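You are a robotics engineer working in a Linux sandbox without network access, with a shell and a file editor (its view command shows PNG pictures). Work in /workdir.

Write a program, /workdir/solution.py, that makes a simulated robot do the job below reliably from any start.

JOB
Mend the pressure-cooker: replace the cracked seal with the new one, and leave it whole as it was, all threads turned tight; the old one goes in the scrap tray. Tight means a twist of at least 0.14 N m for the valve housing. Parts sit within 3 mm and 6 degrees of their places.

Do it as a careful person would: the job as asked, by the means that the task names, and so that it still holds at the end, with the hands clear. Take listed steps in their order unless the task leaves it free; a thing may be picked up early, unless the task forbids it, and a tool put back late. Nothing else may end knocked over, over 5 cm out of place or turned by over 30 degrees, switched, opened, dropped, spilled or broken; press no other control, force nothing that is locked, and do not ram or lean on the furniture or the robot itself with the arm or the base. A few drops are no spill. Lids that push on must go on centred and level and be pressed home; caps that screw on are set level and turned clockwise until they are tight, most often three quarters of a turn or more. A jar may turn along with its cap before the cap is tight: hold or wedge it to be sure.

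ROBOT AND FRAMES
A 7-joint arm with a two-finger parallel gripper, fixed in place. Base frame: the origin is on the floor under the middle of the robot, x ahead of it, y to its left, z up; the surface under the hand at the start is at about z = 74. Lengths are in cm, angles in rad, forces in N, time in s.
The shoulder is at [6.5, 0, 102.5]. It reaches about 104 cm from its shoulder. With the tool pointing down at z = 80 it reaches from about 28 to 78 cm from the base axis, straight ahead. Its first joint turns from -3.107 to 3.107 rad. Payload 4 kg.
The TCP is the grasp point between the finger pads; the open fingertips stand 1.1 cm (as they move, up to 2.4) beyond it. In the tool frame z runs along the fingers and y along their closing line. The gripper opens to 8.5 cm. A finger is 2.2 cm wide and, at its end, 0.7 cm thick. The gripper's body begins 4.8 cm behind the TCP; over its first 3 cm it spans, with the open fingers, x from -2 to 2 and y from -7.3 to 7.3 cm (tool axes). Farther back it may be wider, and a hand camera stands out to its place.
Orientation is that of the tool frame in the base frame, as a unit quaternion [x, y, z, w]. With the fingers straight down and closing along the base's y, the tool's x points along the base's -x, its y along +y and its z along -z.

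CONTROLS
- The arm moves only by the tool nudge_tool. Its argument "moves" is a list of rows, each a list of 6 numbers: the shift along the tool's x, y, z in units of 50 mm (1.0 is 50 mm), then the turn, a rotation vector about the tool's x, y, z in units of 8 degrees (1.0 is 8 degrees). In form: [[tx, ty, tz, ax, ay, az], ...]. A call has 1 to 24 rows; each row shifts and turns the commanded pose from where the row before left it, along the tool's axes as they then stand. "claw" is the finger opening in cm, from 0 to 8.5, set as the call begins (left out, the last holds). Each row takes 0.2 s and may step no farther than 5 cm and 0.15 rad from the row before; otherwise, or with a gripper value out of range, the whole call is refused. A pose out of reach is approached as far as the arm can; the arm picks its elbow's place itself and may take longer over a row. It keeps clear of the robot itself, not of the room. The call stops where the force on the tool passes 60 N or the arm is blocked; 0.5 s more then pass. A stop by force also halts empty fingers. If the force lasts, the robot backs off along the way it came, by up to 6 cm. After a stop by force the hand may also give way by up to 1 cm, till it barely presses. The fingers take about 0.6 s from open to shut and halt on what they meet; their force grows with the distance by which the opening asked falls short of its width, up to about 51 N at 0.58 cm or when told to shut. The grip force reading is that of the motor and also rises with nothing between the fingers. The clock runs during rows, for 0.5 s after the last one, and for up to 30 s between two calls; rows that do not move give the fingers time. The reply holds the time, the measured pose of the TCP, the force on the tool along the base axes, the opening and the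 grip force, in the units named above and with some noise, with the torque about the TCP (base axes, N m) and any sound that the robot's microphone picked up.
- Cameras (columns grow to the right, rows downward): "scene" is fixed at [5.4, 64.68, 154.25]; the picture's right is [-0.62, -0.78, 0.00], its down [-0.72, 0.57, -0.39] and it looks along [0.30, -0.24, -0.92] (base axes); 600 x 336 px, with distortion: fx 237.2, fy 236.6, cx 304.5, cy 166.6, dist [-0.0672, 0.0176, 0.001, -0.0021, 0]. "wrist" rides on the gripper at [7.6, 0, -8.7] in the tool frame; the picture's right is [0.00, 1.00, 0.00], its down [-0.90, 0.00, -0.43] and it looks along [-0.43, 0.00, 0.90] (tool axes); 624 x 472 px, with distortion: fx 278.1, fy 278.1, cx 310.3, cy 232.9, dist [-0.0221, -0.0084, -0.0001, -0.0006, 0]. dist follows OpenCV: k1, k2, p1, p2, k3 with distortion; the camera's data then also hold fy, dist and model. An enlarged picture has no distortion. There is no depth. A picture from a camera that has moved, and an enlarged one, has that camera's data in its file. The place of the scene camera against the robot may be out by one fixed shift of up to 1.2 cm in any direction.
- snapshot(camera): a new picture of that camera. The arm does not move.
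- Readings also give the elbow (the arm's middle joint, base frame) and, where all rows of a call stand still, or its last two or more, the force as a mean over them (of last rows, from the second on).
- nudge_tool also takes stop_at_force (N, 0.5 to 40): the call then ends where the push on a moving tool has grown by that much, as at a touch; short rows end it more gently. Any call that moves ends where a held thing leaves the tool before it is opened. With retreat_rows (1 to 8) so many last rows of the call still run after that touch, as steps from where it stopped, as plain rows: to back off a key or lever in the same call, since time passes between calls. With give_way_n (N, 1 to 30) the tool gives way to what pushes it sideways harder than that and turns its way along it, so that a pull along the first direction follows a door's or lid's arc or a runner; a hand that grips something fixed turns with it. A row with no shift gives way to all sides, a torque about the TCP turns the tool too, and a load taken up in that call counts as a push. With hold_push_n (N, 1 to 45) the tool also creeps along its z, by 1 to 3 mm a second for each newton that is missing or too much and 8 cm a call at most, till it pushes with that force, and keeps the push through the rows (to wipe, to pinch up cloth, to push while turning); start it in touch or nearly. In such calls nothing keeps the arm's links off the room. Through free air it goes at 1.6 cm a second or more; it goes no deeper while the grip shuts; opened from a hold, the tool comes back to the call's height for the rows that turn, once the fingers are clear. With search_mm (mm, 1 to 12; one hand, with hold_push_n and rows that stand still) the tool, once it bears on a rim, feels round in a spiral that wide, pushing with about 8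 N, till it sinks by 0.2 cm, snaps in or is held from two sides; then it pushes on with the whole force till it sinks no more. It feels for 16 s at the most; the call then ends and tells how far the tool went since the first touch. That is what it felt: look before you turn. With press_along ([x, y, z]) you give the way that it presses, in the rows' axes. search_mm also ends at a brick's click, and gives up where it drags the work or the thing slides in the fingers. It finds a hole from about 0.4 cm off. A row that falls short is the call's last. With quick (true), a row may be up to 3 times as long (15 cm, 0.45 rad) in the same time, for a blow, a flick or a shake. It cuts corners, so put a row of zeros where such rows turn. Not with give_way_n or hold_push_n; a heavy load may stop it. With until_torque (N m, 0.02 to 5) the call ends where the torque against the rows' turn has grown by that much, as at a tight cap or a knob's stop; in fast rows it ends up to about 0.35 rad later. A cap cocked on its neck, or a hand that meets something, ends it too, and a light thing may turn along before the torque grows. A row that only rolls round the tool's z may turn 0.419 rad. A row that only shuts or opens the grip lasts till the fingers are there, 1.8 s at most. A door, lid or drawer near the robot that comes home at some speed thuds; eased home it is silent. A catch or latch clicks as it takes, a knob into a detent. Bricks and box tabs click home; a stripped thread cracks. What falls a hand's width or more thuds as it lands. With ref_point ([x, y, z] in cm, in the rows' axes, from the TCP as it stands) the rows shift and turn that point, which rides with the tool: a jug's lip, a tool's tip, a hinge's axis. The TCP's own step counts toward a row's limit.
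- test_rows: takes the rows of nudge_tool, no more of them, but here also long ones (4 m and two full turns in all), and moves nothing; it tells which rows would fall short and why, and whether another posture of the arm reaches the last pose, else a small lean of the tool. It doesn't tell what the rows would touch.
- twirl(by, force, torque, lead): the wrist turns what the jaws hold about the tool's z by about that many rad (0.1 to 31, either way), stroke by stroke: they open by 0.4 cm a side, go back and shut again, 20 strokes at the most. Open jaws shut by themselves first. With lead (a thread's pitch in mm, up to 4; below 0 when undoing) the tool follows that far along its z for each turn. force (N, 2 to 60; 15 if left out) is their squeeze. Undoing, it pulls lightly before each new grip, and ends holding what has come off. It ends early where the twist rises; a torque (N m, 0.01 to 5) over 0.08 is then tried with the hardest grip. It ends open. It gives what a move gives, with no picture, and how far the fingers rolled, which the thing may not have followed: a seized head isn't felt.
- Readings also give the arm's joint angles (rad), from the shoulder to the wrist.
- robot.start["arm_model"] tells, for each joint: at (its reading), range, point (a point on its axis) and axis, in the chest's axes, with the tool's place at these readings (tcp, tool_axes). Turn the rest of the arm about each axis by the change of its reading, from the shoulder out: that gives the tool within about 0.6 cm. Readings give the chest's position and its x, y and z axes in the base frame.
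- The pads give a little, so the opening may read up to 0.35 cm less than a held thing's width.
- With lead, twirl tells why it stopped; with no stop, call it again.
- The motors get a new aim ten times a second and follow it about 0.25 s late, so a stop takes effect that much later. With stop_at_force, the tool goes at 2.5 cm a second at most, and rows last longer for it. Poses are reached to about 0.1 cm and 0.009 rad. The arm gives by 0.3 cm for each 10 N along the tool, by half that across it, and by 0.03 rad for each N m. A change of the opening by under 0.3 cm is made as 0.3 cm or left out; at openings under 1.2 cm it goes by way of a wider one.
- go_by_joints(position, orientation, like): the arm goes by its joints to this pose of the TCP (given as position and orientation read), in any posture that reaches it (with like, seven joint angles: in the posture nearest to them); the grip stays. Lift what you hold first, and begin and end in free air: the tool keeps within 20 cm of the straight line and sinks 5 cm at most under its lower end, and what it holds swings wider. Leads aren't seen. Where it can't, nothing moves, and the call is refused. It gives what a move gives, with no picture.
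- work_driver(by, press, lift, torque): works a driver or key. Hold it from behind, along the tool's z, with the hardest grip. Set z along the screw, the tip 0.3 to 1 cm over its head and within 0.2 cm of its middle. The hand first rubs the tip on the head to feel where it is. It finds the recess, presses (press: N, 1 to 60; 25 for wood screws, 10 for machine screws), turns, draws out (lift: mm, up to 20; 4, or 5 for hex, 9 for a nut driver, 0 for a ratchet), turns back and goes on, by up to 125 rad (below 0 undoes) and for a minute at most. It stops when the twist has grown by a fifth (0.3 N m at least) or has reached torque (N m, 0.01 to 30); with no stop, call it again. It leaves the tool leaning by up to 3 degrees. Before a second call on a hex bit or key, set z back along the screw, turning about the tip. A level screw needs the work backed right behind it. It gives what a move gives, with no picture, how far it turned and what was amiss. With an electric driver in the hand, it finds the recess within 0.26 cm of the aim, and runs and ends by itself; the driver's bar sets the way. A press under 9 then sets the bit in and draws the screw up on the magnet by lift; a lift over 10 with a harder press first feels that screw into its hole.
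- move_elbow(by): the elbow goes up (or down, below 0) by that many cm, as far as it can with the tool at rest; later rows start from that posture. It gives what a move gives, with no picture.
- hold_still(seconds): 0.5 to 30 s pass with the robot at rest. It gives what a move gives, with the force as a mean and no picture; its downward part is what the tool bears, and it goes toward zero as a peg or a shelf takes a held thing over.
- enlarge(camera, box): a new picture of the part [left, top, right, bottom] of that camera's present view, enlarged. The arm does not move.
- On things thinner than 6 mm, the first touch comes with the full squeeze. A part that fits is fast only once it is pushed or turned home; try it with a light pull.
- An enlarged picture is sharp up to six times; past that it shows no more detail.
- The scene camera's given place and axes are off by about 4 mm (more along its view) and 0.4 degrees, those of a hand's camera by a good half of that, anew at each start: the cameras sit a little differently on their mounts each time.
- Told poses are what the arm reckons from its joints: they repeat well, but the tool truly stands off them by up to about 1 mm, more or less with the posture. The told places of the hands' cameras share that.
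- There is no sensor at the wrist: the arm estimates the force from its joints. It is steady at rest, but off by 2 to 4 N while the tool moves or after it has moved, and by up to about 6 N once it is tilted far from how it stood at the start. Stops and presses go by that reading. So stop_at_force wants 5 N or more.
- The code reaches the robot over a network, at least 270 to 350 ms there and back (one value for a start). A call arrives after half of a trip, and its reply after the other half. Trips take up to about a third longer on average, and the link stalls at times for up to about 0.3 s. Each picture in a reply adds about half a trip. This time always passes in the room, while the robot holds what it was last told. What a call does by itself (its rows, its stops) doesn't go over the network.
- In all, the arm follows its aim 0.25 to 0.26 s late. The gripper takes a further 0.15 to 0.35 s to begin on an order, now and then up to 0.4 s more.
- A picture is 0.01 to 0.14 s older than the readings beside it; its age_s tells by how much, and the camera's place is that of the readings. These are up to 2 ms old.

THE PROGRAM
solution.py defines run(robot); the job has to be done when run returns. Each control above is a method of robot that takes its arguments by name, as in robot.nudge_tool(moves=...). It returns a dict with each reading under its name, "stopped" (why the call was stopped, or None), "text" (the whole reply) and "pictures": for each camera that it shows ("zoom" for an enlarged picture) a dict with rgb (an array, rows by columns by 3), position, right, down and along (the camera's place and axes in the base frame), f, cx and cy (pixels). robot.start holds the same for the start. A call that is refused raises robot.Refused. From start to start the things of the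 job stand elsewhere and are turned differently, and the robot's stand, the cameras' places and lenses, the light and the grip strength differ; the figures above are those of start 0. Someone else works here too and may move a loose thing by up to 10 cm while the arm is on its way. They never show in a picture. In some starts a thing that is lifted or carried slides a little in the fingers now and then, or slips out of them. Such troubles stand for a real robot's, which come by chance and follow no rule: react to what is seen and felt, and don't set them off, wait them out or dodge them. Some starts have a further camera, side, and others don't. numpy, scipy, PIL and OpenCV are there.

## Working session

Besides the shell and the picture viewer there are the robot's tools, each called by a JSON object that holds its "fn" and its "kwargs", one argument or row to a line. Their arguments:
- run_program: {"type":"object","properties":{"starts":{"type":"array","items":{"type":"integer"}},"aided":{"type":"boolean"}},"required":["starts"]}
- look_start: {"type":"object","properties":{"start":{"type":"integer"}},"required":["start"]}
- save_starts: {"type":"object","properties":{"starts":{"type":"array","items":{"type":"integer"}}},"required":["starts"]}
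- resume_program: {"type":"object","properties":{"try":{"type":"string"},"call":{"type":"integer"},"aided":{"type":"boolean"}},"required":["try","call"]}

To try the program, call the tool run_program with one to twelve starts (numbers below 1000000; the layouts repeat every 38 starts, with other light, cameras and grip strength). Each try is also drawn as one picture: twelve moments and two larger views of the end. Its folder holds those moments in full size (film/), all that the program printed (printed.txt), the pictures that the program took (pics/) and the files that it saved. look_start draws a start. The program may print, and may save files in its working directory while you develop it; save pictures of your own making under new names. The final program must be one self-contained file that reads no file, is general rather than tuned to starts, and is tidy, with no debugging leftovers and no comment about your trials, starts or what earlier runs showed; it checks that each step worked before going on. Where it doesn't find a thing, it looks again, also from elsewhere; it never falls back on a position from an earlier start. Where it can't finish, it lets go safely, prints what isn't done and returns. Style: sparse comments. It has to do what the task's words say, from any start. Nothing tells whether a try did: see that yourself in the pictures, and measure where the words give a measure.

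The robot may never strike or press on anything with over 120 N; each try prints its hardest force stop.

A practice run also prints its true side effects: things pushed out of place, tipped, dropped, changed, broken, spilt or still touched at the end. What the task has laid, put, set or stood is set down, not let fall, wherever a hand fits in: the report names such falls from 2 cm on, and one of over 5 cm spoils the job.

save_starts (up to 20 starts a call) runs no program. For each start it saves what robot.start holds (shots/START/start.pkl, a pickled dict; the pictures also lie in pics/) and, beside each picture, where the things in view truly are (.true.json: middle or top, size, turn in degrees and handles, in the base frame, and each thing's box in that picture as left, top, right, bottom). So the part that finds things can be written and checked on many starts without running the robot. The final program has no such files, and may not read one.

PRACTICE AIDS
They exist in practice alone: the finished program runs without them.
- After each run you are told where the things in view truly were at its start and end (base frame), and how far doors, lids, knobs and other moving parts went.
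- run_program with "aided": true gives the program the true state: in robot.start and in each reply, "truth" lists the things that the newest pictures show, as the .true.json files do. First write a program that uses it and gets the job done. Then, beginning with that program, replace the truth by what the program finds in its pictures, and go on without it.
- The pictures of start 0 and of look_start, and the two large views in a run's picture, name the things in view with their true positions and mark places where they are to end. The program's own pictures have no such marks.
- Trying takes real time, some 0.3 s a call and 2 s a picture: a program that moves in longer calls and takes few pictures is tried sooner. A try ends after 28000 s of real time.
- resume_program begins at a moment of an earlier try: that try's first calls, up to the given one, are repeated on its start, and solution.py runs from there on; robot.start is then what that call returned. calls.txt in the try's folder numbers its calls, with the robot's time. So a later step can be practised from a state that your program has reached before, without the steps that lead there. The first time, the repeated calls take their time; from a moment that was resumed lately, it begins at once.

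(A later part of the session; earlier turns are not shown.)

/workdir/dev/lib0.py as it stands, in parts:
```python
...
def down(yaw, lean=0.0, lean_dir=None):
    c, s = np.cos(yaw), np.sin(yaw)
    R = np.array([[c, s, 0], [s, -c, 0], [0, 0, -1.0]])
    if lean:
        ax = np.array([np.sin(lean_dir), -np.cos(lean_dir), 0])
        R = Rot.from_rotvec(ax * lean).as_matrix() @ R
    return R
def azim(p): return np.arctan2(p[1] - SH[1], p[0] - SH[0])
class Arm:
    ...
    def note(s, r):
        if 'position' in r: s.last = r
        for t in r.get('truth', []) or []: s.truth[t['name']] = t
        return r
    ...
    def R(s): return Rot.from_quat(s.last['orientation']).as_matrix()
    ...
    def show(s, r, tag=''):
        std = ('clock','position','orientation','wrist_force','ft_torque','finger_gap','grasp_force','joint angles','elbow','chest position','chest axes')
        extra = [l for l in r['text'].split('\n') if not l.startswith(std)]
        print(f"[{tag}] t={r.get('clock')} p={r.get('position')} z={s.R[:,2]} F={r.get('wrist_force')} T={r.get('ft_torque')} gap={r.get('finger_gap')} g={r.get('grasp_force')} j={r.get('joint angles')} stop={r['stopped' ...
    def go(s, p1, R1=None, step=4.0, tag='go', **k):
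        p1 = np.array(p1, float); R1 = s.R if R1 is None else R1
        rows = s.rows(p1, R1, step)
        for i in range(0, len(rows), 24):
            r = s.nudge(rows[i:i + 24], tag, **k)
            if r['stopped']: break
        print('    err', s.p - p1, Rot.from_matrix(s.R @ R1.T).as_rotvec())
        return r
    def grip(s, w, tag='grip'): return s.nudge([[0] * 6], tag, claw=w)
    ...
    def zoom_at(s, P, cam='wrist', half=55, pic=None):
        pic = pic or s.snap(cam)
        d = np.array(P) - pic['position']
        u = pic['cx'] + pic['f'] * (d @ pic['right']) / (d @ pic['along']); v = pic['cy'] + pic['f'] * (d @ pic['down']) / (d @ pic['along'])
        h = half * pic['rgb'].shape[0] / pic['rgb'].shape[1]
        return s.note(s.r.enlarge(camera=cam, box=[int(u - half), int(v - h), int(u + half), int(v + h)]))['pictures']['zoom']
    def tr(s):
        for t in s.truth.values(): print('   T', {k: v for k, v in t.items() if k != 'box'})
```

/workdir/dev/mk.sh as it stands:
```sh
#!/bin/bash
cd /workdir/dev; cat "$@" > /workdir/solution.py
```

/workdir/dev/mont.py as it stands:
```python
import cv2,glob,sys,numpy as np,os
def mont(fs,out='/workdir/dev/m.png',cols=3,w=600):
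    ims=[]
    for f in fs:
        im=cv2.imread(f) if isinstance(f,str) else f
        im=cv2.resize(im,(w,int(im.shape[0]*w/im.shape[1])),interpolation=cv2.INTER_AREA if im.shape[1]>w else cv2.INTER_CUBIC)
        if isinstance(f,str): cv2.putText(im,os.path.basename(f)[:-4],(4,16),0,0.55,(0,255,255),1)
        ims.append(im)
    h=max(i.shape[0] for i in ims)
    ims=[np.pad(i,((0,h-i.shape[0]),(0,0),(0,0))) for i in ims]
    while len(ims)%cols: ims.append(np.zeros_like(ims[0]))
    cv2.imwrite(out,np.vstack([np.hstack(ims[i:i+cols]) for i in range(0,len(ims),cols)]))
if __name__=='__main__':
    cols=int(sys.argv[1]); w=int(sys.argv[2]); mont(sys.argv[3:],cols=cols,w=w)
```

View /workdir/dev/m.png

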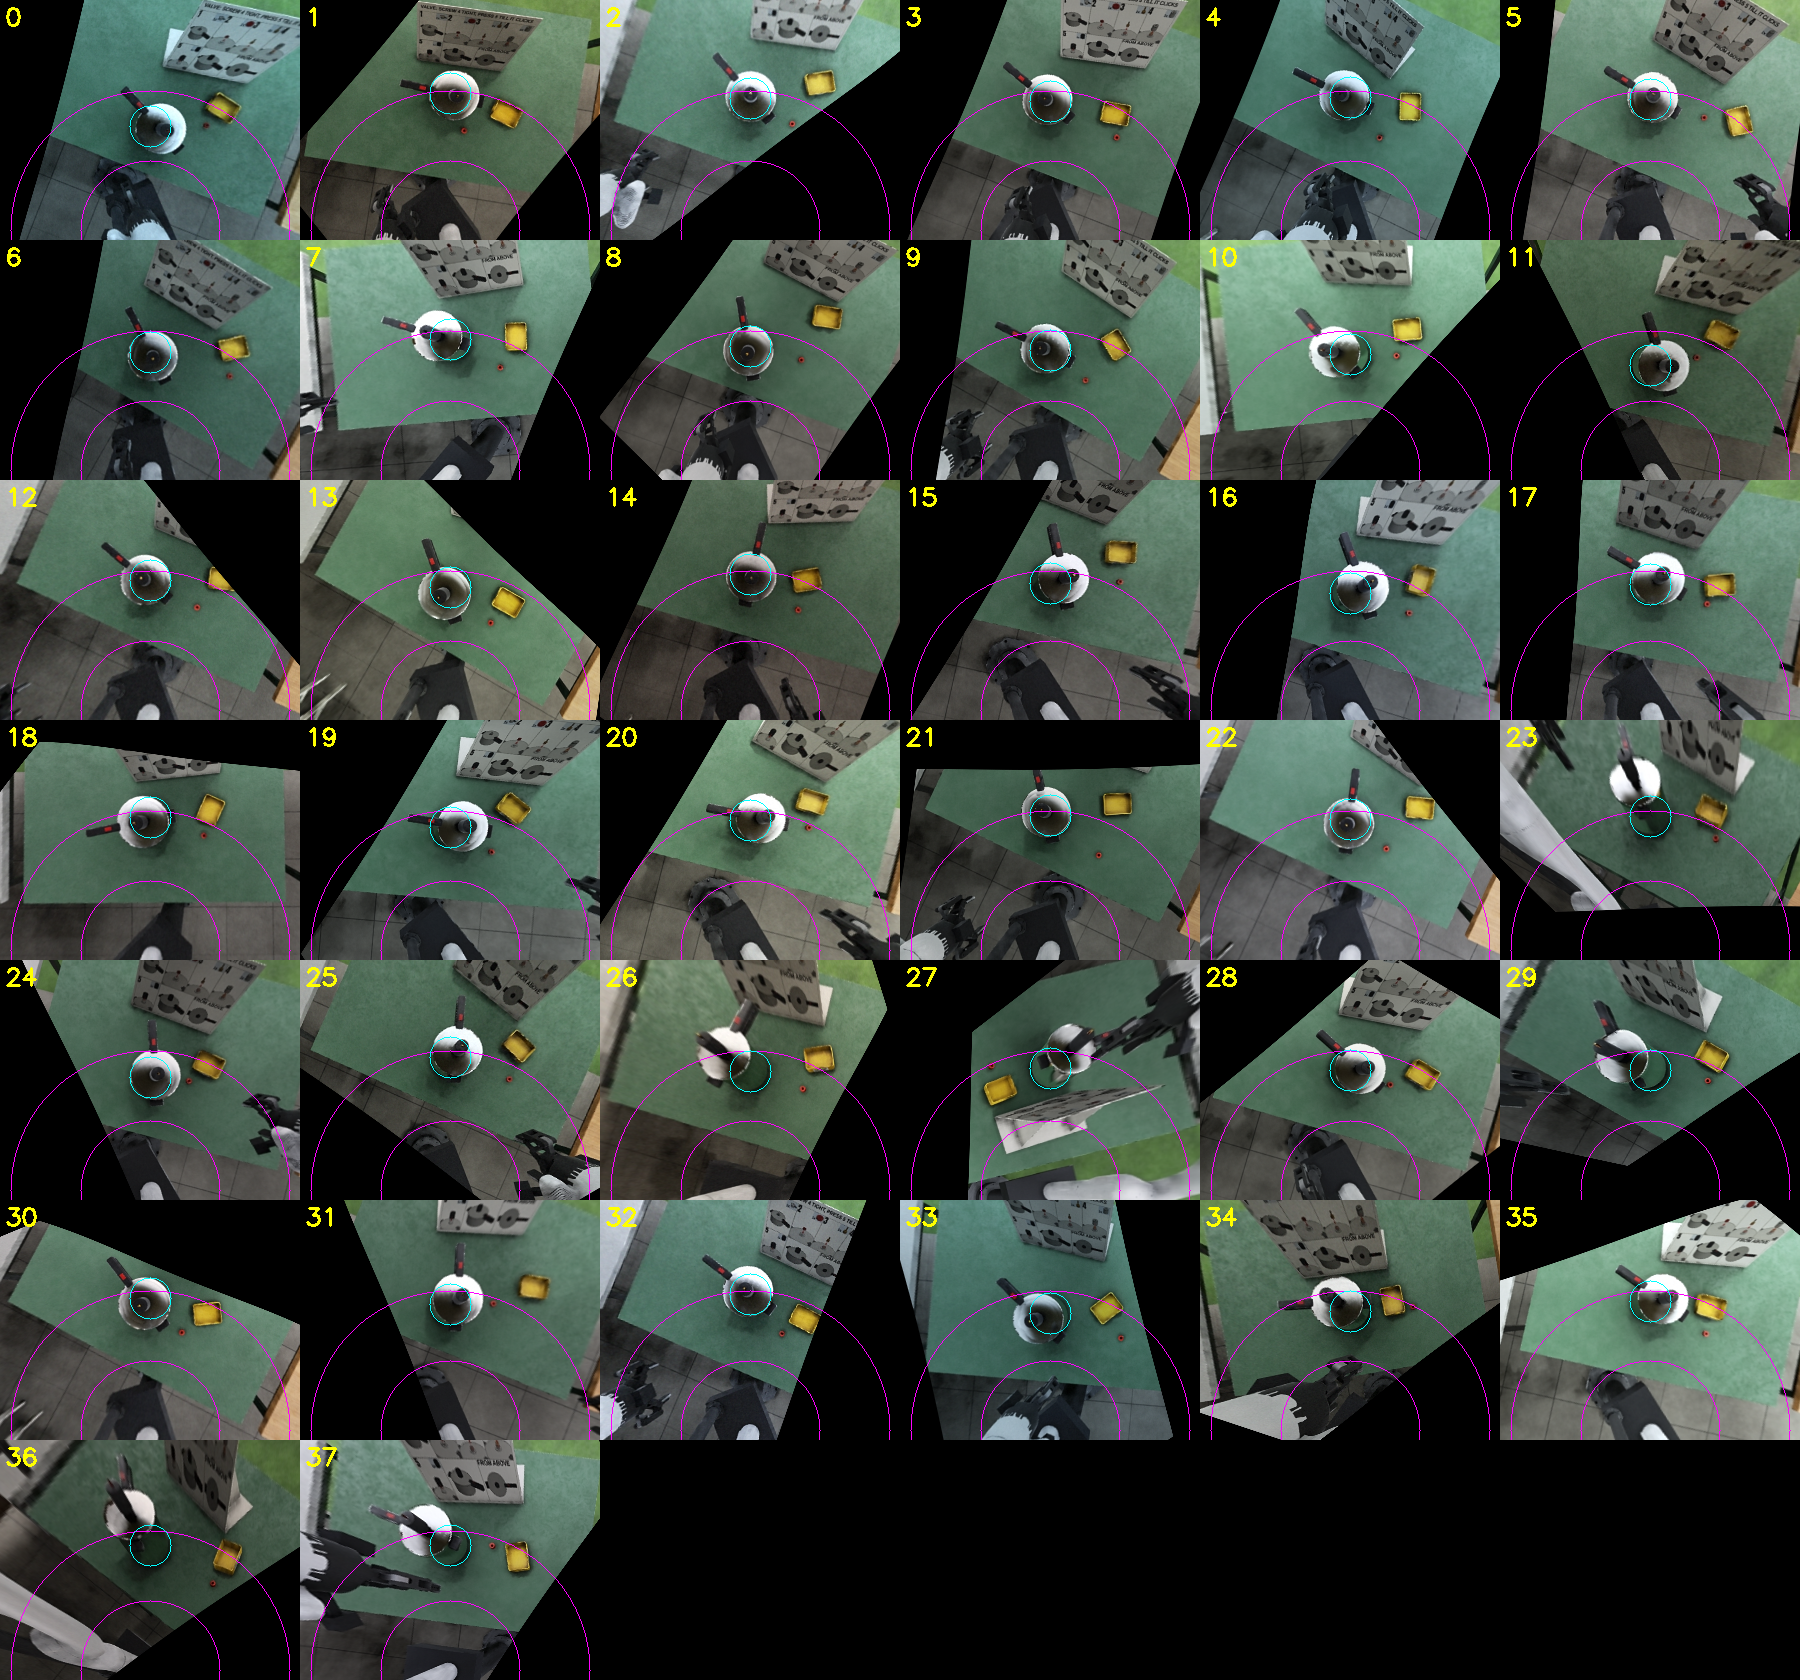

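```bash
cd /workdir; cat > dev/e2.py <<'E'
def run(robot):
    a = Arm(robot)
    H = np.array([27.3, 47.4, 0]); yaw = azim(H); Z = np.array([0,0,1.])
    P1 = np.array([50, 24, 0.]); P2 = np.array([58, 16, 0.]); P3 = np.array([62, 26, 0.])
    a.go(P1 + 99*Z, down(azim(P1)))
    a.go(P1 + 79*Z)
    a.go(P1 + 77*Z, stop_at_force=6, step=0.3)
    a.grip(8.5)
    a.go(P1 + 86*Z); a.zoom_at(P1+77*Z, half=80)
    a.go(P1 + 99*Z)
    a.go(H + 99*Z, down(yaw)); a.zoom_at(H+90*Z, half=60)
    a.go(H + 90.2*Z, step=2); a.zoom_at(H+90*Z, half=100)
    a.grip(0)
    for i in range(4):
        r = a.note(robot.twirl(by=-6.0, force=40, lead=-2)); a.show(r, 'twirl')
        if r['finger_gap'] < 4.2: break
    a.zoom_at(H+90*Z, half=100)
    a.tr()
E
dev/mk.sh lib0.py e2.py; tail -3 runs/004_start0/calls.txt
```

```text
21 26.5 s snapshot
22 27.0 s enlarge
23 27.4 s snapshot
```

{"fn": "resume_program", "kwargs": {
  "try": "004_start0",
  "call": 23,
  "aided": true
}}

```text
start 0: the program ran to its end; ended at 187 s after 21 calls; force stops 0; side effects: cooker housing is still touched; picture: runs/005_start0/film.png
truly, at the start (base frame, cm): pressure cooker middle [25.6, 52.1, 81.7], turned 109.0 degrees; new seal middle [51.8, 37.3, 74.4], turned 127.0 degrees; valve plunger middle [27.3, 47.4, 91.1], turned 109.0 degrees; steam hood middle [27.3, 47.4, 89.2], turned 109.0 degrees; cooker scrap top [61.9, 42.1, 74.4], turned -57.0 degrees
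truly, at the end (base frame, cm): pressure cooker middle [25.6, 52.1, 81.7], turned 109.0 degrees; new seal middle [51.8, 37.3, 74.4], turned 127.0 degrees; valve plunger middle [27.3, 47.4, 91.1], turned 109.0 degrees; valve housing middle [27.2, 47.3, 90.3], turned -48.0 degrees; cooker scrap top [61.9, 42.1, 74.4], turned -57.0 degrees; scrap tray middle [61.9, 42.1, 75.3], turned -57.0 degrees; leaflet middle [66.4, 68.2, 87.3], turned -35.0 degrees
] [ 0.003  0.002 -0.   ]
[grip] t=47.9 p=[27.3, 47.35, 90.31] z=[-0.003  0.005 -1.   ] F=[-0.2, -0.1, 1.4] T=[0.16, -0.15, 0.14] gap=3.87 g=50.4 j=[1.333, 0.628, 0.319, 1.473, -0.218, 1.07, 0.185] stop=None ['mean force: [0.09, 0.36, -0.02]', "joints allow a turn about the tool's z of: [3.84, -3.84]"] pics=[]
[twirl] t=84.9 p=[27.3, 47.38, 90.53] z=[-0.004 -0.006 -1.   ] F=[1.3, 0.6, -1.8] T=[0.02, 0.23, 0.1] gap=5.81 g=0.1 j=[0.744, 0.745, -0.728, 1.429, 0.51, 1.168, 2.459] stop=None ['mean force: [1.32, 0.58, -1.75]', 'fingers rolled: -6.004', 'strokes: 4'] pics=[]
[twirl] t=123.7 p=[27.34, 47.36, 90.8] z=[ 0.016  0.001 -1.   ] F=[0.2, -0.5, -0.7] T=[-0.02, 0.12, -0.04] gap=5.81 g=0.1 j=[0.735, 0.742, -0.756, 1.442, 0.545, 1.168, 2.149] stop=None ['mean force: [-0.13, -0.49, -0.86]', 'fingers rolled: -6.004', 'strokes: 3'] pics=[]
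[twirl] t=164.4 p=[27.25, 47.34, 91.05] z=[ 0.011  0.006 -1.   ] F=[0.8, -0.9, -0.6] T=[0.19, 0.12, -0.17] gap=5.81 g=0.1 j=[0.737, 0.731, -0.745, 1.443, 0.529, 1.161, 1.883] stop=None ['mean force: [0.77, -0.64, -0.75]', 'fingers rolled: -6.004', 'strokes: 3'] pics=[]
[twirl] t=186.0 p=[27.25, 47.36, 91.66] z=[ 0.01  0.01 -1.  ] F=[0.6, 0.2, -1.4] T=[-0.08, 0.2, 0.02] gap=3.87 g=50.0 j=[0.611, 0.845, -1.054, 1.435, 0.756, 1.283, 2.941] stop=it has come off its thread and is still held ['fingers rolled: -4.363', 'strokes: 2', 'stopped: it has come off its thread and is still held'] pics=[]
   T {'name': 'pressure cooker', 'centre': [25.6, 52.1, 81.7], 'size': [37.0, 21.4, 15.5], 'yaw': 109.0, 'tilt': 0, 'foot_top_z': [74.0, 89.5]}
   T {'name': 'new seal', 'centre': [51.8, 37.3, 74.4], 'size': [2.6, 2.5, 0.9], 'yaw': 127.0, 'tilt': 0, 'foot_top_z': [74.0, 74.9]}
   T {'name': 'valve plunger', 'centre': [27.3, 47.4, 91.1], 'size': [2.2, 2.2, 4.1], 'yaw': 109.0, 'tilt': 0, 'foot_top_z': [89.0, 93.1]}
   T {'name': 'valve housing', 'centre': [27.2, 47.3, 90.3], 'size': [4.0, 4.0, 4.0], 'yaw': -48.0, 'tilt': 1, 'foot_top_z': [88.2, 92.3]}
   T {'name': 'steam hood', 'centre': [50.0, 24.1, 76.6], 'size': [5.4, 5.2, 5.3], 'yaw': 72.0, 'tilt': 0, 'foot_top_z': [74.0, 79.3]}
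   T {'name': 'cooker scrap', 'top': [61.9, 42.1, 74.4], 'size': [12.4, 9.4], 'yaw': -57.0}
   T {'name': 'scrap tray', 'centre': [61.9, 42.1, 75.3], 'size': [13.0, 10.0, 2.6], 'yaw': -57.0, 'tilt': 0, 'foot_top_z': [74.0, 76.6]}
   T {'name': 'leaflet', 'centre': [66.4, 68.2, 87.3], 'size': [42.0, 19.3, 26.5], 'yaw': -35.0, 'tilt': 0, 'foot_top_z': [74.0, 100.5]}
```

```bash
cd /workdir; cut -c1-260 runs/005_start0/printed.txt | head -18; tail -2 runs/005_start0/calls.txt; python3 dev/mont.py 3 560 $(ls runs/005_start0/pics/*zoom.png | tail -4) $(ls runs/005_start0/pics/*wrist.png | tail -4 | head -2)
```

```text
[go] t=30.2 p=[50.01, 23.95, 98.87] z=[-0.005 -0.003 -1.   ] F=[2.0, 1.7, -0.1] T=[-0.31, 0.28, -0.03] gap=5.32 g=50.5 j=[0.836, 0.536, 0.565, 1.389, -0.288, 1.302, 0.248] stop=None ["joints allow a turn about the tool's z of: [3.84, -3.84]"] pics=[]
    err [ 0.01 -0.05 -0.13] [-0.003  0.005  0.001]
[go] t=32.0 p=[49.99, 24.1, 79.02] z=[-0.004 -0.001 -1.   ] F=[0.2, -0.3, -1.7] T=[0.18, 0.12, 0.13] gap=5.32 g=50.4 j=[0.778, 0.789, 0.452, 1.651, -0.443, 0.808, 0.375] stop=None ["joints allow a turn about the tool's z of: [4.014, -3.84]"] pics=[]
    err [-0.01  0.1   0.02] [ 0.002 -0.001 -0.   ]
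[go] t=34.1 p=[50.04, 24.09, 77.69] z=[-0.004 -0.001 -1.   ] F=[-0.5, 1.2, 0.2] T=[-0.09, -0.1, -0.08] gap=5.32 g=50.6 j=[0.768, 0.812, 0.436, 1.655, -0.45, 0.78, 0.382] stop=stopped in row 7: the force on the tool changed by as much as was asked; the commande
    err [0.04 0.09 0.69] [0. 0. 0.]
[grip] t=35.8 p=[50.04, 24.09, 77.69] z=[-0.001 -0.002 -1.   ] F=[-0.1, 1.5, -0.1] T=[-0.09, -0.07, -0.08] gap=8.51 g=0.0 j=[0.768, 0.812, 0.438, 1.655, -0.45, 0.78, 0.382] stop=None ['mean force: [-0.09, 1.54, 0.11]', "joints allow a turn about the tool's z o
[go] t=37.1 p=[49.99, 23.98, 86.03] z=[ 0.001 -0.002 -1.   ] F=[0.2, 1.3, -1.3] T=[-0.18, 0.1, 0.0] gap=8.51 g=0.0 j=[0.798, 0.675, 0.487, 1.597, -0.361, 0.963, 0.314] stop=None ["joints allow a turn about the tool's z of: [4.014, -3.84]"] pics=[]
    err [-0.01 -0.02  0.03] [ 0.001 -0.002  0.   ]
[go] t=39.6 p=[50.04, 23.95, 98.95] z=[-0.001 -0.002 -1.   ] F=[0.7, -1.1, -1.2] T=[0.13, 0.03, 0.19] gap=8.51 g=0.1 j=[0.831, 0.532, 0.555, 1.391, -0.279, 1.3, 0.243] stop=None ["joints allow a turn about the tool's z of: [3.84, -3.84]"] pics=[]
    err [ 0.04 -0.05 -0.05] [-0.001  0.002 -0.   ]
[go] t=42.2 p=[27.34, 47.51, 99.1] z=[-0.001  0.002 -1.   ] F=[1.2, -0.5, -1.4] T=[0.01, 0.17, 0.06] gap=8.51 g=0.1 j=[1.333, 0.552, 0.326, 1.307, -0.175, 1.311, 0.147] stop=None ["joints allow a turn about the tool's z of: [3.84, -3.665]"] pics=[]
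    err [0.04 0.11 0.1 ] [ 0.002  0.001 -0.004]
[go] t=44.9 p=[27.31, 47.36, 90.26] z=[-0.003  0.005 -1.   ] F=[0.2, 0.5, -0.9] T=[0.12, -0.12, 0.16] gap=8.51 g=0.0 j=[1.333, 0.63, 0.318, 1.473, -0.218, 1.07, 0.187] stop=None ["joints allow a turn about the tool's z of: [3.84, -3.84]"] pics=[]
    err [ 0.01 -0.04  0.06] [ 0.003  0.002 -0.   ]
[grip] t=47.9 p=[27.3, 47.35, 90.31] z=[-0.003  0.005 -1.   ] F=[-0.2, -0.1, 1.4] T=[0.16, -0.15, 0.14] gap=3.87 g=50.4 j=[1.333, 0.628, 0.319, 1.473, -0.218, 1.07, 0.185] stop=None ['mean force: [0.09, 0.36, -0.02]', "joints allow a turn about the tool's z of
[twirl] t=84.9 p=[27.3, 47.38, 90.53] z=[-0.004 -0.006 -1.   ] F=[1.3, 0.6, -1.8] T=[0.02, 0.23, 0.1] gap=5.81 g=0.1 j=[0.744, 0.745, -0.728, 1.429, 0.51, 1.168, 2.459] stop=None ['mean force: [1.32, 0.58, -1.75]', 'fingers rolled: -6.004', 'strokes: 4'] pics=
[twirl] t=123.7 p=[27.34, 47.36, 90.8] z=[ 0.016  0.001 -1.   ] F=[0.2, -0.5, -0.7] T=[-0.02, 0.12, -0.04] gap=5.81 g=0.1 j=[0.735, 0.742, -0.756, 1.442, 0.545, 1.168, 2.149] stop=None ['mean force: [-0.13, -0.49, -0.86]', 'fingers rolled: -6.004', 'strokes: 3
43 186.3 s snapshot
44 186.8 s enlarge
```

View /workdir/dev/m.png

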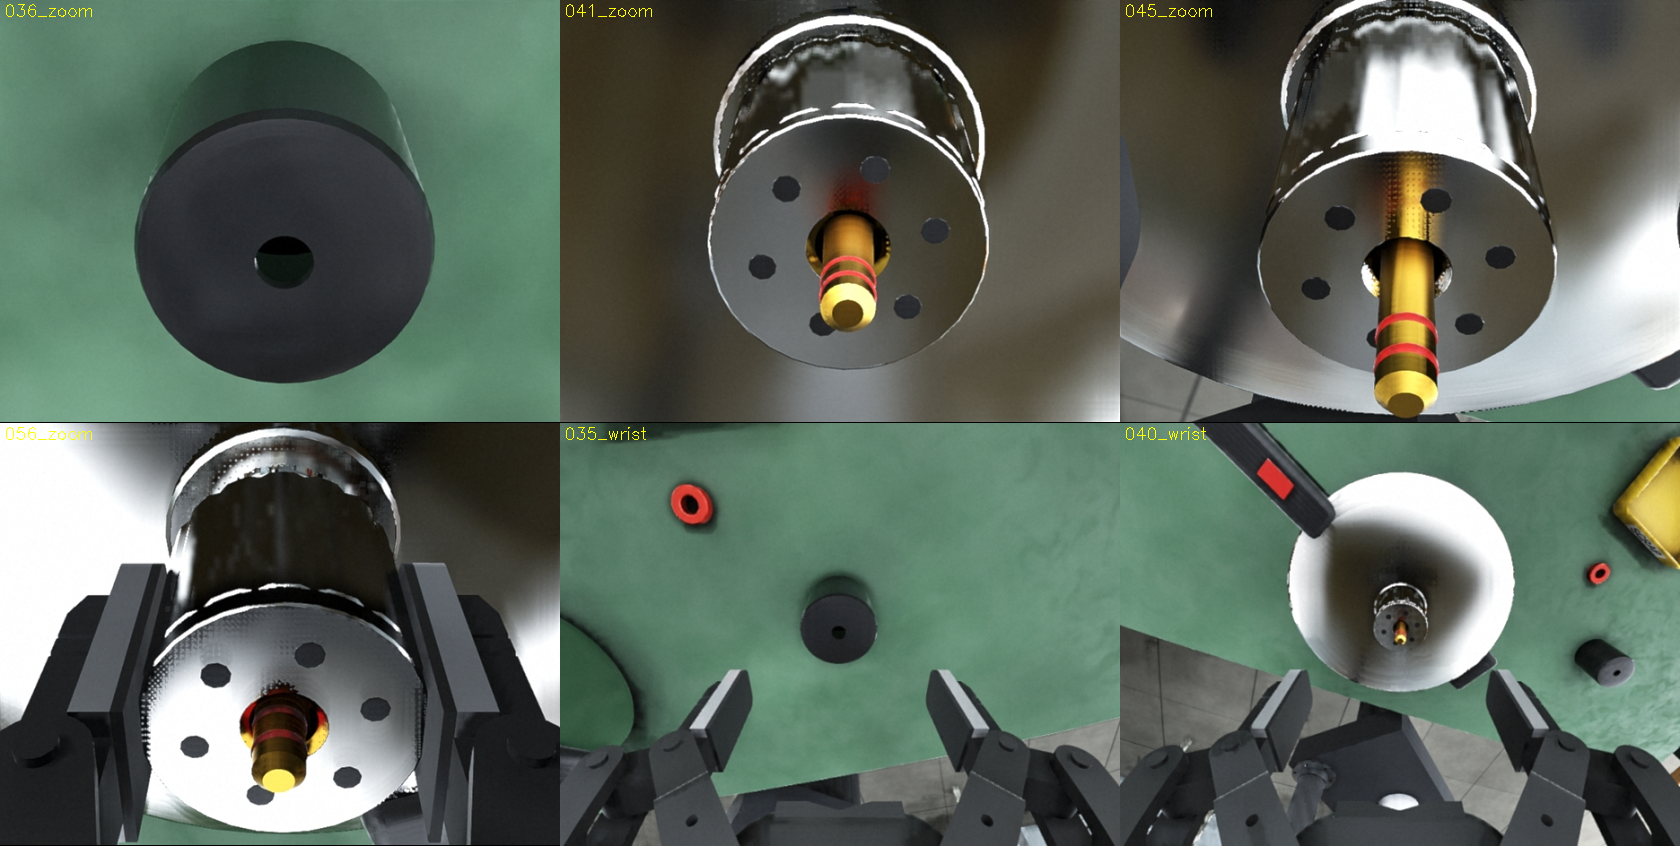

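```bash
cd /workdir; cat > dev/e3.py <<'E'
def run(robot):
    a = Arm(robot)
    H = np.array([27.3, 47.4, 0]); yaw = azim(H); Z = np.array([0,0,1.])
    P1 = np.array([50, 24, 0.]); P2 = np.array([58, 16, 0.]); P3 = np.array([62, 26, 0.])
    y0 = np.arctan2(a.R[1,0], a.R[0,0]); print(y0, yaw)
    a.go(H + 99*Z, down(y0), step=1)
    a.go(P2 + 99*Z, down(y0+1.5))
    a.go(P2 + 99*Z, down(azim(P2)))
    a.zoom_at(a.p, half=100)
    a.go(P2 + 79*Z)
    a.go(P2 + 76*Z, stop_at_force=6, step=0.3)
    a.grip(8.5)
    a.go(P2 + 86*Z); a.zoom_at(P2+77*Z, half=60)
    a.go(P2 + 99*Z)
    a.go(H + 99*Z, down(yaw)); a.zoom_at(H+90*Z, half=50)
    a.go(H + 93.6*Z, step=2); a.zoom_at(H+90*Z, half=70)
    a.tr()
    a.grip(0)
    a.zoom_at(H+90*Z, half=70)
    a.go(H + 99*Z, step=1); a.zoom_at(H+92*Z, half=70)
    a.go(P3 + 99*Z, down(azim(P3)))
    a.go(P3 + 80*Z)
    a.go(P3 + 77.5*Z, stop_at_force=6, step=0.3)
    a.grip(3)
    a.go(P3 + 86*Z); a.zoom_at(P3+76*Z, half=60)
    a.go(P3 + 99*Z, claw=8.5)
    a.go(H + 96*Z, down(yaw)); a.zoom_at(H+88.5*Z, half=50)
    a.go(H + 91*Z, down(yaw)); a.zoom_at(H+88.5*Z, half=60)
    a.tr()
E
dev/mk.sh lib0.py e3.py
```

```text
(no output)
```

{"fn": "resume_program", "kwargs": {
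  "try": "005_start0",
  "call": 44,
  "aided": true
}}

```text
start 0: the program crashed; ended at 211 s after 16 calls; force stops 0; side effects: none; picture: runs/006_start0/film.png
truly, at the start (base frame, cm): pressure cooker middle [25.6, 52.1, 81.7], turned 109.0 degrees; new seal middle [51.8, 37.3, 74.4], turned 127.0 degrees; valve plunger middle [27.3, 47.4, 91.1], turned 109.0 degrees; steam hood middle [27.3, 47.4, 89.2], turned 109.0 degrees; cooker scrap top [61.9, 42.1, 74.4], turned -57.0 degrees
truly, at the end (base frame, cm): pressure cooker middle [25.6, 52.1, 81.7], turned 109.0 degrees; new seal middle [51.8, 37.3, 74.4], turned 127.0 degrees; valve plunger middle [27.3, 47.4, 91.1], turned 109.0 degrees; valve housing middle [46.6, 43.7, 76.0], turned 130.0 degrees; steam hood middle [50.0, 24.1, 76.6], turned 72.0 degrees; cracked seal middle [27.3, 47.4, 88.6], turned 109.0 degrees; cooker scrap top [61.9, 42.1, 74.4], turned -57.0 degrees; scrap tray middle [61.9, 42.1, 75.3], turned -57.0 degrees; leaflet middle [66.4, 68.2, 87.3], turned -35.0 degrees
he tool's z of: [6.283, 0.0]"] pics=[]
[go] t=205.0 p=[38.63, 33.98, 93.15] z=[ 0.021  0.014 -1.   ] F=[1.0, 0.8, -1.9] T=[-0.14, 0.22, 0.09] gap=3.87 g=50.1 j=[0.216, 1.431, -2.065, 1.602, 1.422, 2.047, 3.06] stop=None ['out of reach, approached as far as the arm can: row 6 (row 6: joint 6, 7 at its end (1 is at the shoulder); short by 0.5 cm and 0.017 rad)', "joints allow a turn about the tool's z of: [6.283, 0.0]"] pics=[]
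[go] t=206.8 p=[39.06, 33.2, 92.41] z=[ 0.025  0.019 -1.   ] F=[1.7, 0.6, -1.8] T=[0.02, 0.17, 0.09] gap=3.87 g=50.3 j=[0.195, 1.454, -2.073, 1.63, 1.44, 2.051, 3.063] stop=None ['out of reach, approached as far as the arm can: row 5 (row 5: joint 6, 7 at its end (1 is at the shoulder); short by 0.4 cm and 0.0 rad)', "joints allow a turn about the tool's z of: [6.283, 0.0]"] pics=[]
    err [-18.94  17.2   16.41] [ 0.013 -0.02  -0.041]
[grip] t=208.8 p=[39.06, 33.21, 92.49] z=[ 0.027  0.022 -0.999] F=[1.9, 0.3, -1.4] T=[0.01, 0.21, 0.08] gap=8.51 g=0.1 j=[0.195, 1.45, -2.072, 1.63, 1.438, 2.049, 3.056] stop=None ['mean force: [1.74, 0.24, -1.31]', "joints allow a turn about the tool's z of: [6.283, 0.0]", 'heard: thud'] pics=[]
[go] t=209.8 p=[39.31, 32.91, 92.28] z=[ 0.026  0.02  -0.999] F=[1.1, 0.3, -0.8] T=[0.09, 0.4, 0.16] gap=8.51 g=0.1 j=[0.185, 1.454, -2.072, 1.635, 1.44, 2.047, 3.063] stop=None ['out of reach, approached as far as the arm can: row 1 (row 1: joint 6, 7 at its end (1 is at the shoulder); short by 3.4 cm and 0.0 rad)', "joints allow a turn about the tool's z of: [6.283, 0.0]"] pics=[]
    err [-18.69  16.91   6.28] [-0.002  0.001 -0.   ]
Traceback (most recent call last):
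  File "solution.py", line 69, in run
    a.go(P2 + 86*Z); a.zoom_at(P2+77*Z, half=60)
                     ~~~~~~~~~^^^^^^^^^^^^^^^^^^
  File "solution.py", line 54, in zoom_at
    return s.note(s.r.enlarge(camera=cam, box=[int(u - half), int(v - h), int(u + half), int(v + h)]))['pictures']['zoom']
                  ~~~~~~~~~~~^^^^^^^^^^^^^^^^^^^^^^^^^^^^^^^^^^^^^^^^^^^^^^^^^^^^^^^^^^^^^^^^^^^^^^^^
Refused: -195 is not a number from 0 to 472
```

```bash
cd /workdir; cut -c1-200 runs/006_start0/printed.txt | grep -v "err \[" | grep -v "^   T" ; grep "stopped in" runs/006_start0/printed.txt | head -1; tail -1 runs/006_start0/calls.txt; python3 dev/mont.py 3 560 $(ls runs/006_start0/pics/*zoom.png | tail -9)
```

```text
-1.618828655124827 1.157279690958448
[go] t=189.5 p=[27.31, 47.38, 99.0] z=[ 0.003 -0.    -1.   ] F=[0.6, -0.1, -1.2] T=[-0.16, 0.02, -0.12] gap=3.87 g=50.8 j=[0.62, 0.78, -1.096, 1.281, 0.682, 1.468, 3.016] stop=None ["joints allow a tu
[go] t=191.6 p=[33.78, 40.67, 98.91] z=[ 0. -0. -1.] F=[1.5, 0.4, -0.6] T=[-0.11, 0.29, 0.08] gap=3.87 g=49.9 j=[0.414, 1.288, -2.023, 1.388, 1.346, 2.051, 3.063] stop=None ['out of reach, approached 
[go] t=192.6 p=[33.8, 40.53, 98.9] z=[-0.     0.003 -1.   ] F=[1.4, 0.5, -1.1] T=[-0.07, 0.32, 0.13] gap=3.87 g=50.5 j=[0.408, 1.288, -2.023, 1.393, 1.342, 2.051, 3.061] stop=None ['out of reach, appr
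[go] t=194.5 p=[34.87, 39.26, 97.77] z=[ 0.005  0.006 -1.   ] F=[0.2, -0.1, -1.0] T=[-0.13, -0.03, 0.17] gap=3.87 g=50.5 j=[0.368, 1.318, -2.039, 1.442, 1.36, 2.049, 3.065] stop=None ['out of reach, a
[go] t=196.9 p=[35.83, 37.95, 96.64] z=[ 0.005  0.006 -1.   ] F=[0.4, 0.9, -0.1] T=[-0.13, 0.13, 0.0] gap=3.87 g=50.4 j=[0.33, 1.346, -2.046, 1.48, 1.37, 2.047, 3.065] stop=None ['out of reach, approa
[go] t=199.1 p=[36.67, 36.85, 95.64] z=[ 0.011  0.014 -1.   ] F=[1.0, 1.9, -1.0] T=[-0.25, 0.1, -0.02] gap=3.87 g=50.8 j=[0.297, 1.372, -2.056, 1.52, 1.389, 2.047, 3.061] stop=None ['out of reach, app
[go] t=201.0 p=[37.4, 35.89, 94.75] z=[ 0.011  0.014 -1.   ] F=[0.7, 1.3, -2.4] T=[-0.24, 0.15, -0.03] gap=3.87 g=50.2 j=[0.265, 1.388, -2.051, 1.545, 1.395, 2.039, 3.065] stop=None ['out of reach, ap
[go] t=203.0 p=[38.0, 34.94, 93.98] z=[ 0.02   0.012 -1.   ] F=[0.1, 0.3, -2.0] T=[-0.01, 0.03, -0.02] gap=3.87 g=50.1 j=[0.241, 1.407, -2.056, 1.576, 1.408, 2.042, 3.061] stop=None ['out of reach, ap
[go] t=205.0 p=[38.63, 33.98, 93.15] z=[ 0.021  0.014 -1.   ] F=[1.0, 0.8, -1.9] T=[-0.14, 0.22, 0.09] gap=3.87 g=50.1 j=[0.216, 1.431, -2.065, 1.602, 1.422, 2.047, 3.06] stop=None ['out of reach, app
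[go] t=206.8 p=[39.06, 33.2, 92.41] z=[ 0.025  0.019 -1.   ] F=[1.7, 0.6, -1.8] T=[0.02, 0.17, 0.09] gap=3.87 g=50.3 j=[0.195, 1.454, -2.073, 1.63, 1.44, 2.051, 3.063] stop=None ['out of reach, approa
[grip] t=208.8 p=[39.06, 33.21, 92.49] z=[ 0.027  0.022 -0.999] F=[1.9, 0.3, -1.4] T=[0.01, 0.21, 0.08] gap=8.51 g=0.1 j=[0.195, 1.45, -2.072, 1.63, 1.438, 2.049, 3.056] stop=None ['mean force: [1.74,
[go] t=209.8 p=[39.31, 32.91, 92.28] z=[ 0.026  0.02  -0.999] F=[1.1, 0.3, -0.8] T=[0.09, 0.4, 0.16] gap=8.51 g=0.1 j=[0.185, 1.454, -2.072, 1.635, 1.44, 2.047, 3.063] stop=None ['out of reach, approa
Traceback (most recent call last):
  File "solution.py", line 69, in run
    a.go(P2 + 86*Z); a.zoom_at(P2+77*Z, half=60)
                     ~~~~~~~~~^^^^^^^^^^^^^^^^^^
  File "solution.py", line 54, in zoom_at
    return s.note(s.r.enlarge(camera=cam, box=[int(u - half), int(v - h), int(u + half), int(v + h)]))['pictures']['zoom']
                  ~~~~~~~~~~~^^^^^^^^^^^^^^^^^^^^^^^^^^^^^^^^^^^^^^^^^^^^^^^^^^^^^^^^^^^^^^^^^^^^^^^^
Refused: -195 is not a number from 0 to 472
59 210.1 s snapshot
```

View /workdir/dev/m.png

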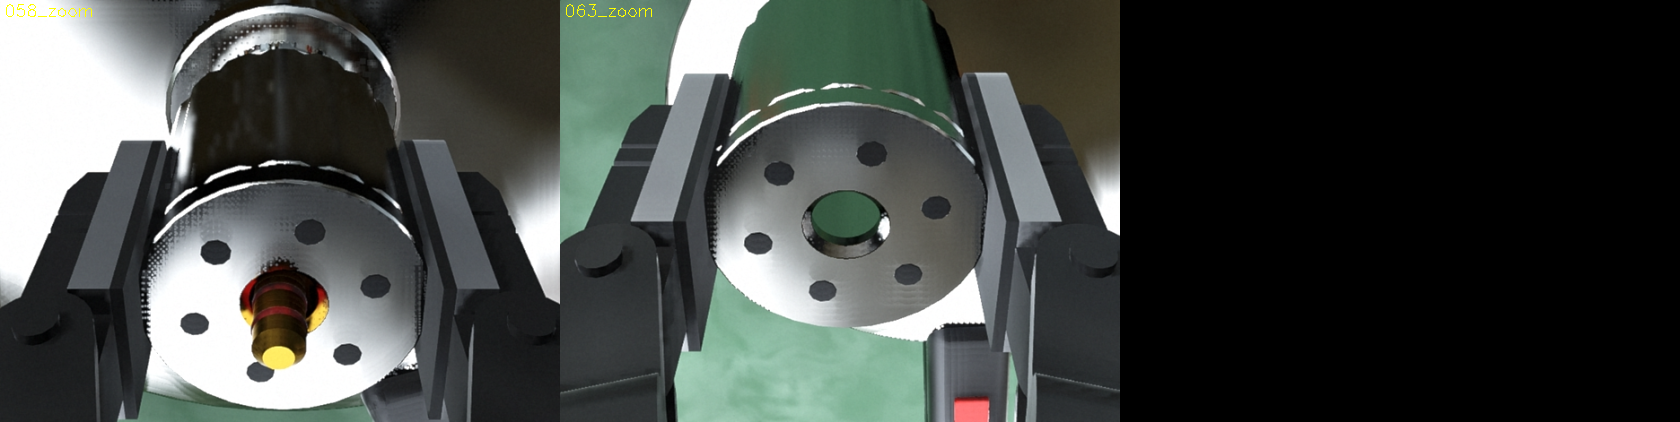

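```bash
cd /workdir; python3 - <<'E'
s=open('dev/e3.py').read()
s=s.replace("""    a.go(P2 + 99*Z, down(y0+1.5))
""","""    a.go(H + 99*Z, down(y0+2.0))
    a.show(a.note(robot.move_elbow(by=30)), 'elbow')
""")
open('dev/e3.py','w').write(s)
s=open('dev/lib0.py').read()
s=s.replace("std = ('clock',","std = ('joints allow','stopped','clock',").replace(" pics={list(r.get('pictures',{}))}","")
open('dev/lib0.py','w').write(s)
E
dev/mk.sh lib0.py e3.py
```

```text
(no output)
```

{"fn": "resume_program", "kwargs": {
  "try": "005_start0",
  "call": 44,
  "aided": true
}}

```text
start 0: the program crashed; ended at 214 s after 18 calls; force stops 0; side effects: none; picture: runs/007_start0/film.png
truly, at the start (base frame, cm): pressure cooker middle [25.6, 52.1, 81.7], turned 109.0 degrees; new seal middle [51.8, 37.3, 74.4], turned 127.0 degrees; valve plunger middle [27.3, 47.4, 91.1], turned 109.0 degrees; steam hood middle [27.3, 47.4, 89.2], turned 109.0 degrees; cooker scrap top [61.9, 42.1, 74.4], turned -57.0 degrees
truly, at the end (base frame, cm): pressure cooker middle [25.6, 52.1, 81.7], turned 109.0 degrees; new seal middle [51.8, 37.3, 74.4], turned 127.0 degrees; valve plunger middle [27.3, 47.4, 91.1], turned 109.0 degrees; valve housing middle [44.0, 36.2, 76.0], turned -82.0 degrees; steam hood middle [50.0, 24.1, 76.6], turned 72.0 degrees; cracked seal middle [27.3, 47.4, 88.6], turned 109.0 degrees; cooker scrap top [61.9, 42.1, 74.4], turned -57.0 degrees; scrap tray middle [61.9, 42.1, 75.3], turned -57.0 degrees; leaflet middle [66.4, 68.2, 87.3], turned -35.0 degrees
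=207.0 p=[35.21, 37.49, 92.14] z=[ 0.017  0.02  -1.   ] F=[1.6, 0.8, -1.9] T=[-0.11, 0.15, 0.12] gap=3.87 g=50.4 j=[0.321, 1.454, -2.063, 1.604, 1.447, 2.04, 3.067] stop=None ['out of reach, approached as far as the arm can: row 6 (row 6: joint 6, 7 at its end (1 is at the shoulder); short by 0.4 cm and 0.0 rad)']
[go] t=208.8 p=[35.78, 36.67, 91.53] z=[ 0.024  0.023 -0.999] F=[0.4, 0.6, -1.9] T=[-0.08, -0.03, 0.11] gap=3.87 g=50.9 j=[0.3, 1.471, -2.068, 1.63, 1.461, 2.047, 3.065] stop=None ['out of reach, approached as far as the arm can: row 5 (row 5: joint 6, 7 at its end (1 is at the shoulder); short by 0.4 cm and 0.0 rad)']
[go] t=210.6 p=[36.26, 35.91, 91.0] z=[ 0.025  0.024 -0.999] F=[1.8, -0.2, -1.3] T=[-0.07, 0.41, -0.05] gap=3.87 g=50.1 j=[0.276, 1.48, -2.063, 1.649, 1.463, 2.04, 3.063] stop=None ['out of reach, approached as far as the arm can: row 5 (row 5: joint 6, 7 at its end (1 is at the shoulder); short by 0.4 cm and 0.0 rad)']
    err [-21.74  19.91  15.  ] [ 0.017 -0.021 -0.05 ]
[grip] t=212.4 p=[36.27, 35.92, 91.0] z=[ 0.025  0.024 -0.999] F=[1.9, -0.1, -0.5] T=[-0.08, 0.42, -0.06] gap=8.51 g=0.2 j=[0.276, 1.48, -2.063, 1.649, 1.464, 2.04, 3.063] stop=None ['mean force: [1.74, -0.09, -0.72]', 'heard: thud']
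[go] t=213.4 p=[36.52, 35.59, 90.89] z=[ 0.025  0.024 -0.999] F=[1.5, 0.2, -0.4] T=[-0.16, 0.28, 0.26] gap=8.51 g=0.0 j=[0.267, 1.484, -2.063, 1.655, 1.464, 2.04, 3.07] stop=None ['out of reach, approached as far as the arm can: row 1 (row 1: joint 6, 7 at its end (1 is at the shoulder); short by 3.3 cm and 0.0 rad)']
    err [-21.48  19.59   4.89] [0. 0. 0.]
Traceback (most recent call last):
  File "solution.py", line 70, in run
    a.go(P2 + 86*Z); a.zoom_at(P2+77*Z, half=60)
                     ~~~~~~~~~^^^^^^^^^^^^^^^^^^
  File "solution.py", line 54, in zoom_at
    return s.note(s.r.enlarge(camera=cam, box=[int(u - half), int(v - h), int(u + half), int(v + h)]))['pictures']['zoom']
                  ~~~~~~~~~~~^^^^^^^^^^^^^^^^^^^^^^^^^^^^^^^^^^^^^^^^^^^^^^^^^^^^^^^^^^^^^^^^^^^^^^^^
Refused: -47 is not a number from 0 to 624
```

```bash
cd /workdir; grep -E "elbow|stopped in|grip" runs/007_start0/printed.txt | cut -c1-400 ; tail -1 runs/007_start0/calls.txt; python3 dev/mont.py 3 560 $(ls runs/007_start0/pics/*zoom.png | tail -9)
```

```text
[elbow] t=192.5 p=[27.24, 47.37, 99.02] z=[-0.001  0.006 -1.   ] F=[2.2, 0.3, -0.6] T=[-0.1, 0.35, 0.07] gap=3.87 g=50.3 j=[0.628, 1.286, -2.002, 1.286, 1.395, 2.049, 3.061] stop=None ['out of reach, approached as far as the arm can: row 1']
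[grip] t=212.4 p=[36.27, 35.92, 91.0] z=[ 0.025  0.024 -0.999] F=[1.9, -0.1, -0.5] T=[-0.08, 0.42, -0.06] gap=8.51 g=0.2 j=[0.276, 1.48, -2.063, 1.649, 1.464, 2.04, 3.063] stop=None ['mean force: [1.74, -0.09, -0.72]', 'heard: thud']
61 213.7 s snapshot
```

View /workdir/dev/m.png

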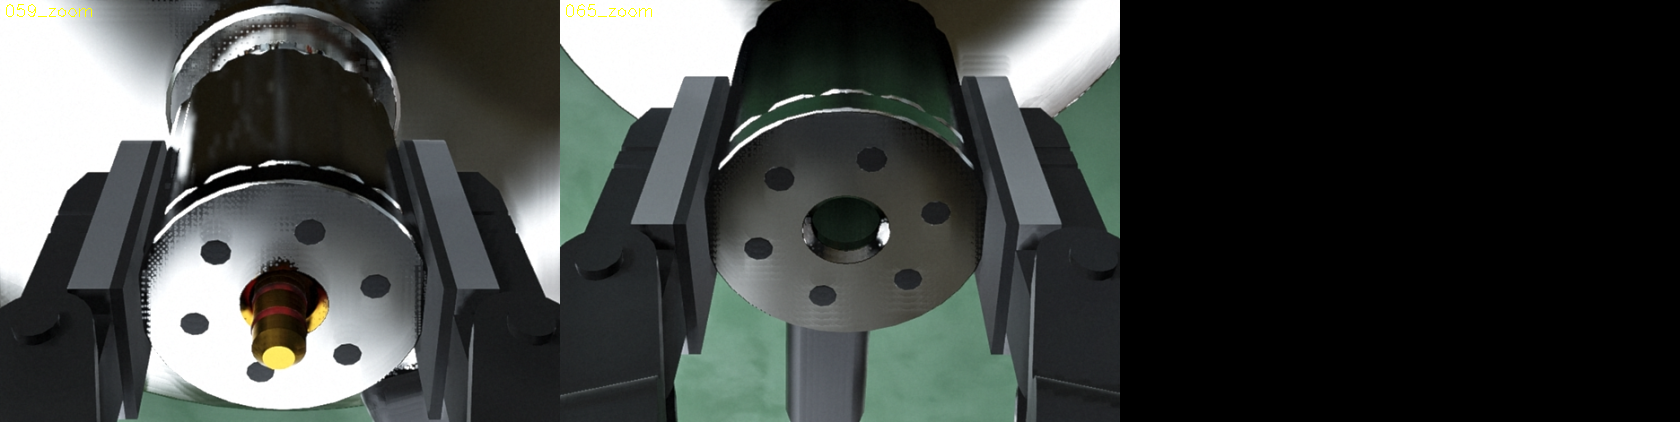

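```bash
cd /workdir; python3 - <<'E'
s=open('dev/e3.py').read()
s=s.replace("""    a.go(H + 99*Z, down(y0+2.0))
""","""    a.go(H + 99*Z, down(y0-2.0)); a.go(H + 99*Z, down(yaw))
""")
open('dev/e3.py','w').write(s)
E
dev/mk.sh lib0.py e3.py
```

```text
(no output)
```

{"fn": "resume_program", "kwargs": {
  "try": "005_start0",
  "call": 44,
  "aided": true
}}

```text
start 0: the program ran to its end; ended at 246 s after 40 calls; force stops 0; side effects: none; picture: runs/008_start0/film.png
truly, at the start (base frame, cm): pressure cooker middle [25.6, 52.1, 81.7], turned 109.0 degrees; new seal middle [51.8, 37.3, 74.4], turned 127.0 degrees; valve plunger middle [27.3, 47.4, 91.1], turned 109.0 degrees; steam hood middle [27.3, 47.4, 89.2], turned 109.0 degrees; cooker scrap top [61.9, 42.1, 74.4], turned -57.0 degrees
truly, at the end (base frame, cm): pressure cooker middle [25.6, 52.1, 81.7], turned 109.0 degrees; new seal middle [51.8, 37.3, 74.4], turned 127.0 degrees; valve housing middle [58.1, 16.0, 76.0], turned 62.0 degrees; steam hood middle [50.0, 24.1, 76.6], turned 72.0 degrees; cracked seal middle [27.3, 47.4, 88.6], turned 109.0 degrees; cooker scrap top [61.9, 42.1, 74.4], turned -57.0 degrees; scrap tray middle [61.9, 42.1, 75.3], turned -57.0 degrees; leaflet middle [66.4, 68.2, 87.3], turned -35.0 degrees
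y as much as was asked; the commanded pose now lies on the row's line, as far along as the tool got []
    err [-0.03  0.01  1.12] [-0.     0.002  0.002]
[grip] t=234.8 p=[61.97, 26.02, 78.61] z=[ 0.004  0.001 -1.   ] F=[0.3, 0.1, -1.9] T=[0.06, -0.04, 0.03] gap=2.99 g=0.1 j=[0.405, 0.977, -0.061, 1.147, 0.061, 1.014, -0.028] stop=None ['mean force: [0.16, 0.13, -1.71]']
[go] t=236.8 p=[62.08, 25.95, 85.9] z=[ 0.004  0.001 -1.   ] F=[0.5, -0.1, -1.6] T=[0.09, -0.08, -0.1] gap=2.99 g=0.1 j=[0.401, 0.892, -0.066, 1.077, 0.058, 1.171, -0.023] stop=None []
    err [ 0.08 -0.05 -0.1 ] [ 0.     0.    -0.002]
[go] t=239.3 p=[61.91, 26.03, 99.04] z=[ 0.008  0.002 -1.   ] F=[0.1, -0.1, -1.5] T=[0.1, -0.1, 0.01] gap=8.51 g=0.1 j=[0.408, 0.798, -0.068, 0.834, 0.051, 1.501, -0.017] stop=None []
    err [-0.09  0.03  0.04] [ 0.001 -0.004  0.   ]
[go] t=243.0 p=[27.3, 47.36, 96.08] z=[-0.001 -0.003 -1.   ] F=[1.1, 0.3, -1.6] T=[0.07, 0.35, 0.06] gap=8.51 g=0.2 j=[0.976, 0.588, -0.29, 1.353, 0.169, 1.229, -0.122] stop=None []
    err [ 0.   -0.04  0.08] [-0.003  0.001 -0.002]
[go] t=245.3 p=[27.34, 47.41, 91.0] z=[-0.006  0.006 -1.   ] F=[0.6, 1.2, -0.7] T=[-0.2, 0.24, 0.03] gap=8.51 g=0.0 j=[0.972, 0.637, -0.286, 1.443, 0.183, 1.086, -0.126] stop=None []
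    err [0.04 0.01 0.  ] [0.006 0.006 0.005]
   T {'name': 'pressure cooker', 'centre': [25.6, 52.1, 81.7], 'size': [37.0, 21.4, 15.5], 'yaw': 109.0, 'tilt': 0, 'foot_top_z': [74.0, 89.5]}
   T {'name': 'new seal', 'centre': [51.8, 37.3, 74.4], 'size': [2.6, 2.5, 0.9], 'yaw': 127.0, 'tilt': 0, 'foot_top_z': [74.0, 74.9]}
   T {'name': 'valve plunger', 'centre': [62.0, 26.0, 76.0], 'size': [2.2, 2.2, 4.1], 'yaw': 68.0, 'tilt': 0, 'foot_top_z': [74.0, 78.1]}
   T {'name': 'valve housing', 'centre': [58.1, 16.0, 76.0], 'size': [4.0, 4.0, 4.0], 'yaw': 62.0, 'tilt': 0, 'foot_top_z': [74.0, 78.0]}
   T {'name': 'cooker scrap', 'top': [61.9, 42.1, 74.4], 'size': [12.4, 9.4], 'yaw': -57.0}
   T {'name': 'scrap tray', 'centre': [61.9, 42.1, 75.3], 'size': [13.0, 10.0, 2.6], 'yaw': -57.0, 'tilt': 0, 'foot_top_z': [74.0, 76.6]}
   T {'name': 'leaflet', 'centre': [66.4, 68.2, 87.3], 'size': [42.0, 19.3, 26.5], 'yaw': -35.0, 'tilt': 0, 'foot_top_z': [74.0, 100.5]}
   T {'name': 'steam hood', 'centre': [50.0, 24.1, 76.6], 'size': [5.4, 5.2, 5.3], 'yaw': 72.0, 'tilt': 0, 'foot_top_z': [74.0, 79.3]}
   T {'name': 'cracked seal', 'centre': [27.3, 47.4, 88.6], 'size': [2.6, 2.5, 0.9], 'yaw': 109.0, 'tilt': 0, 'foot_top_z': [88.1, 89.0]}
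```

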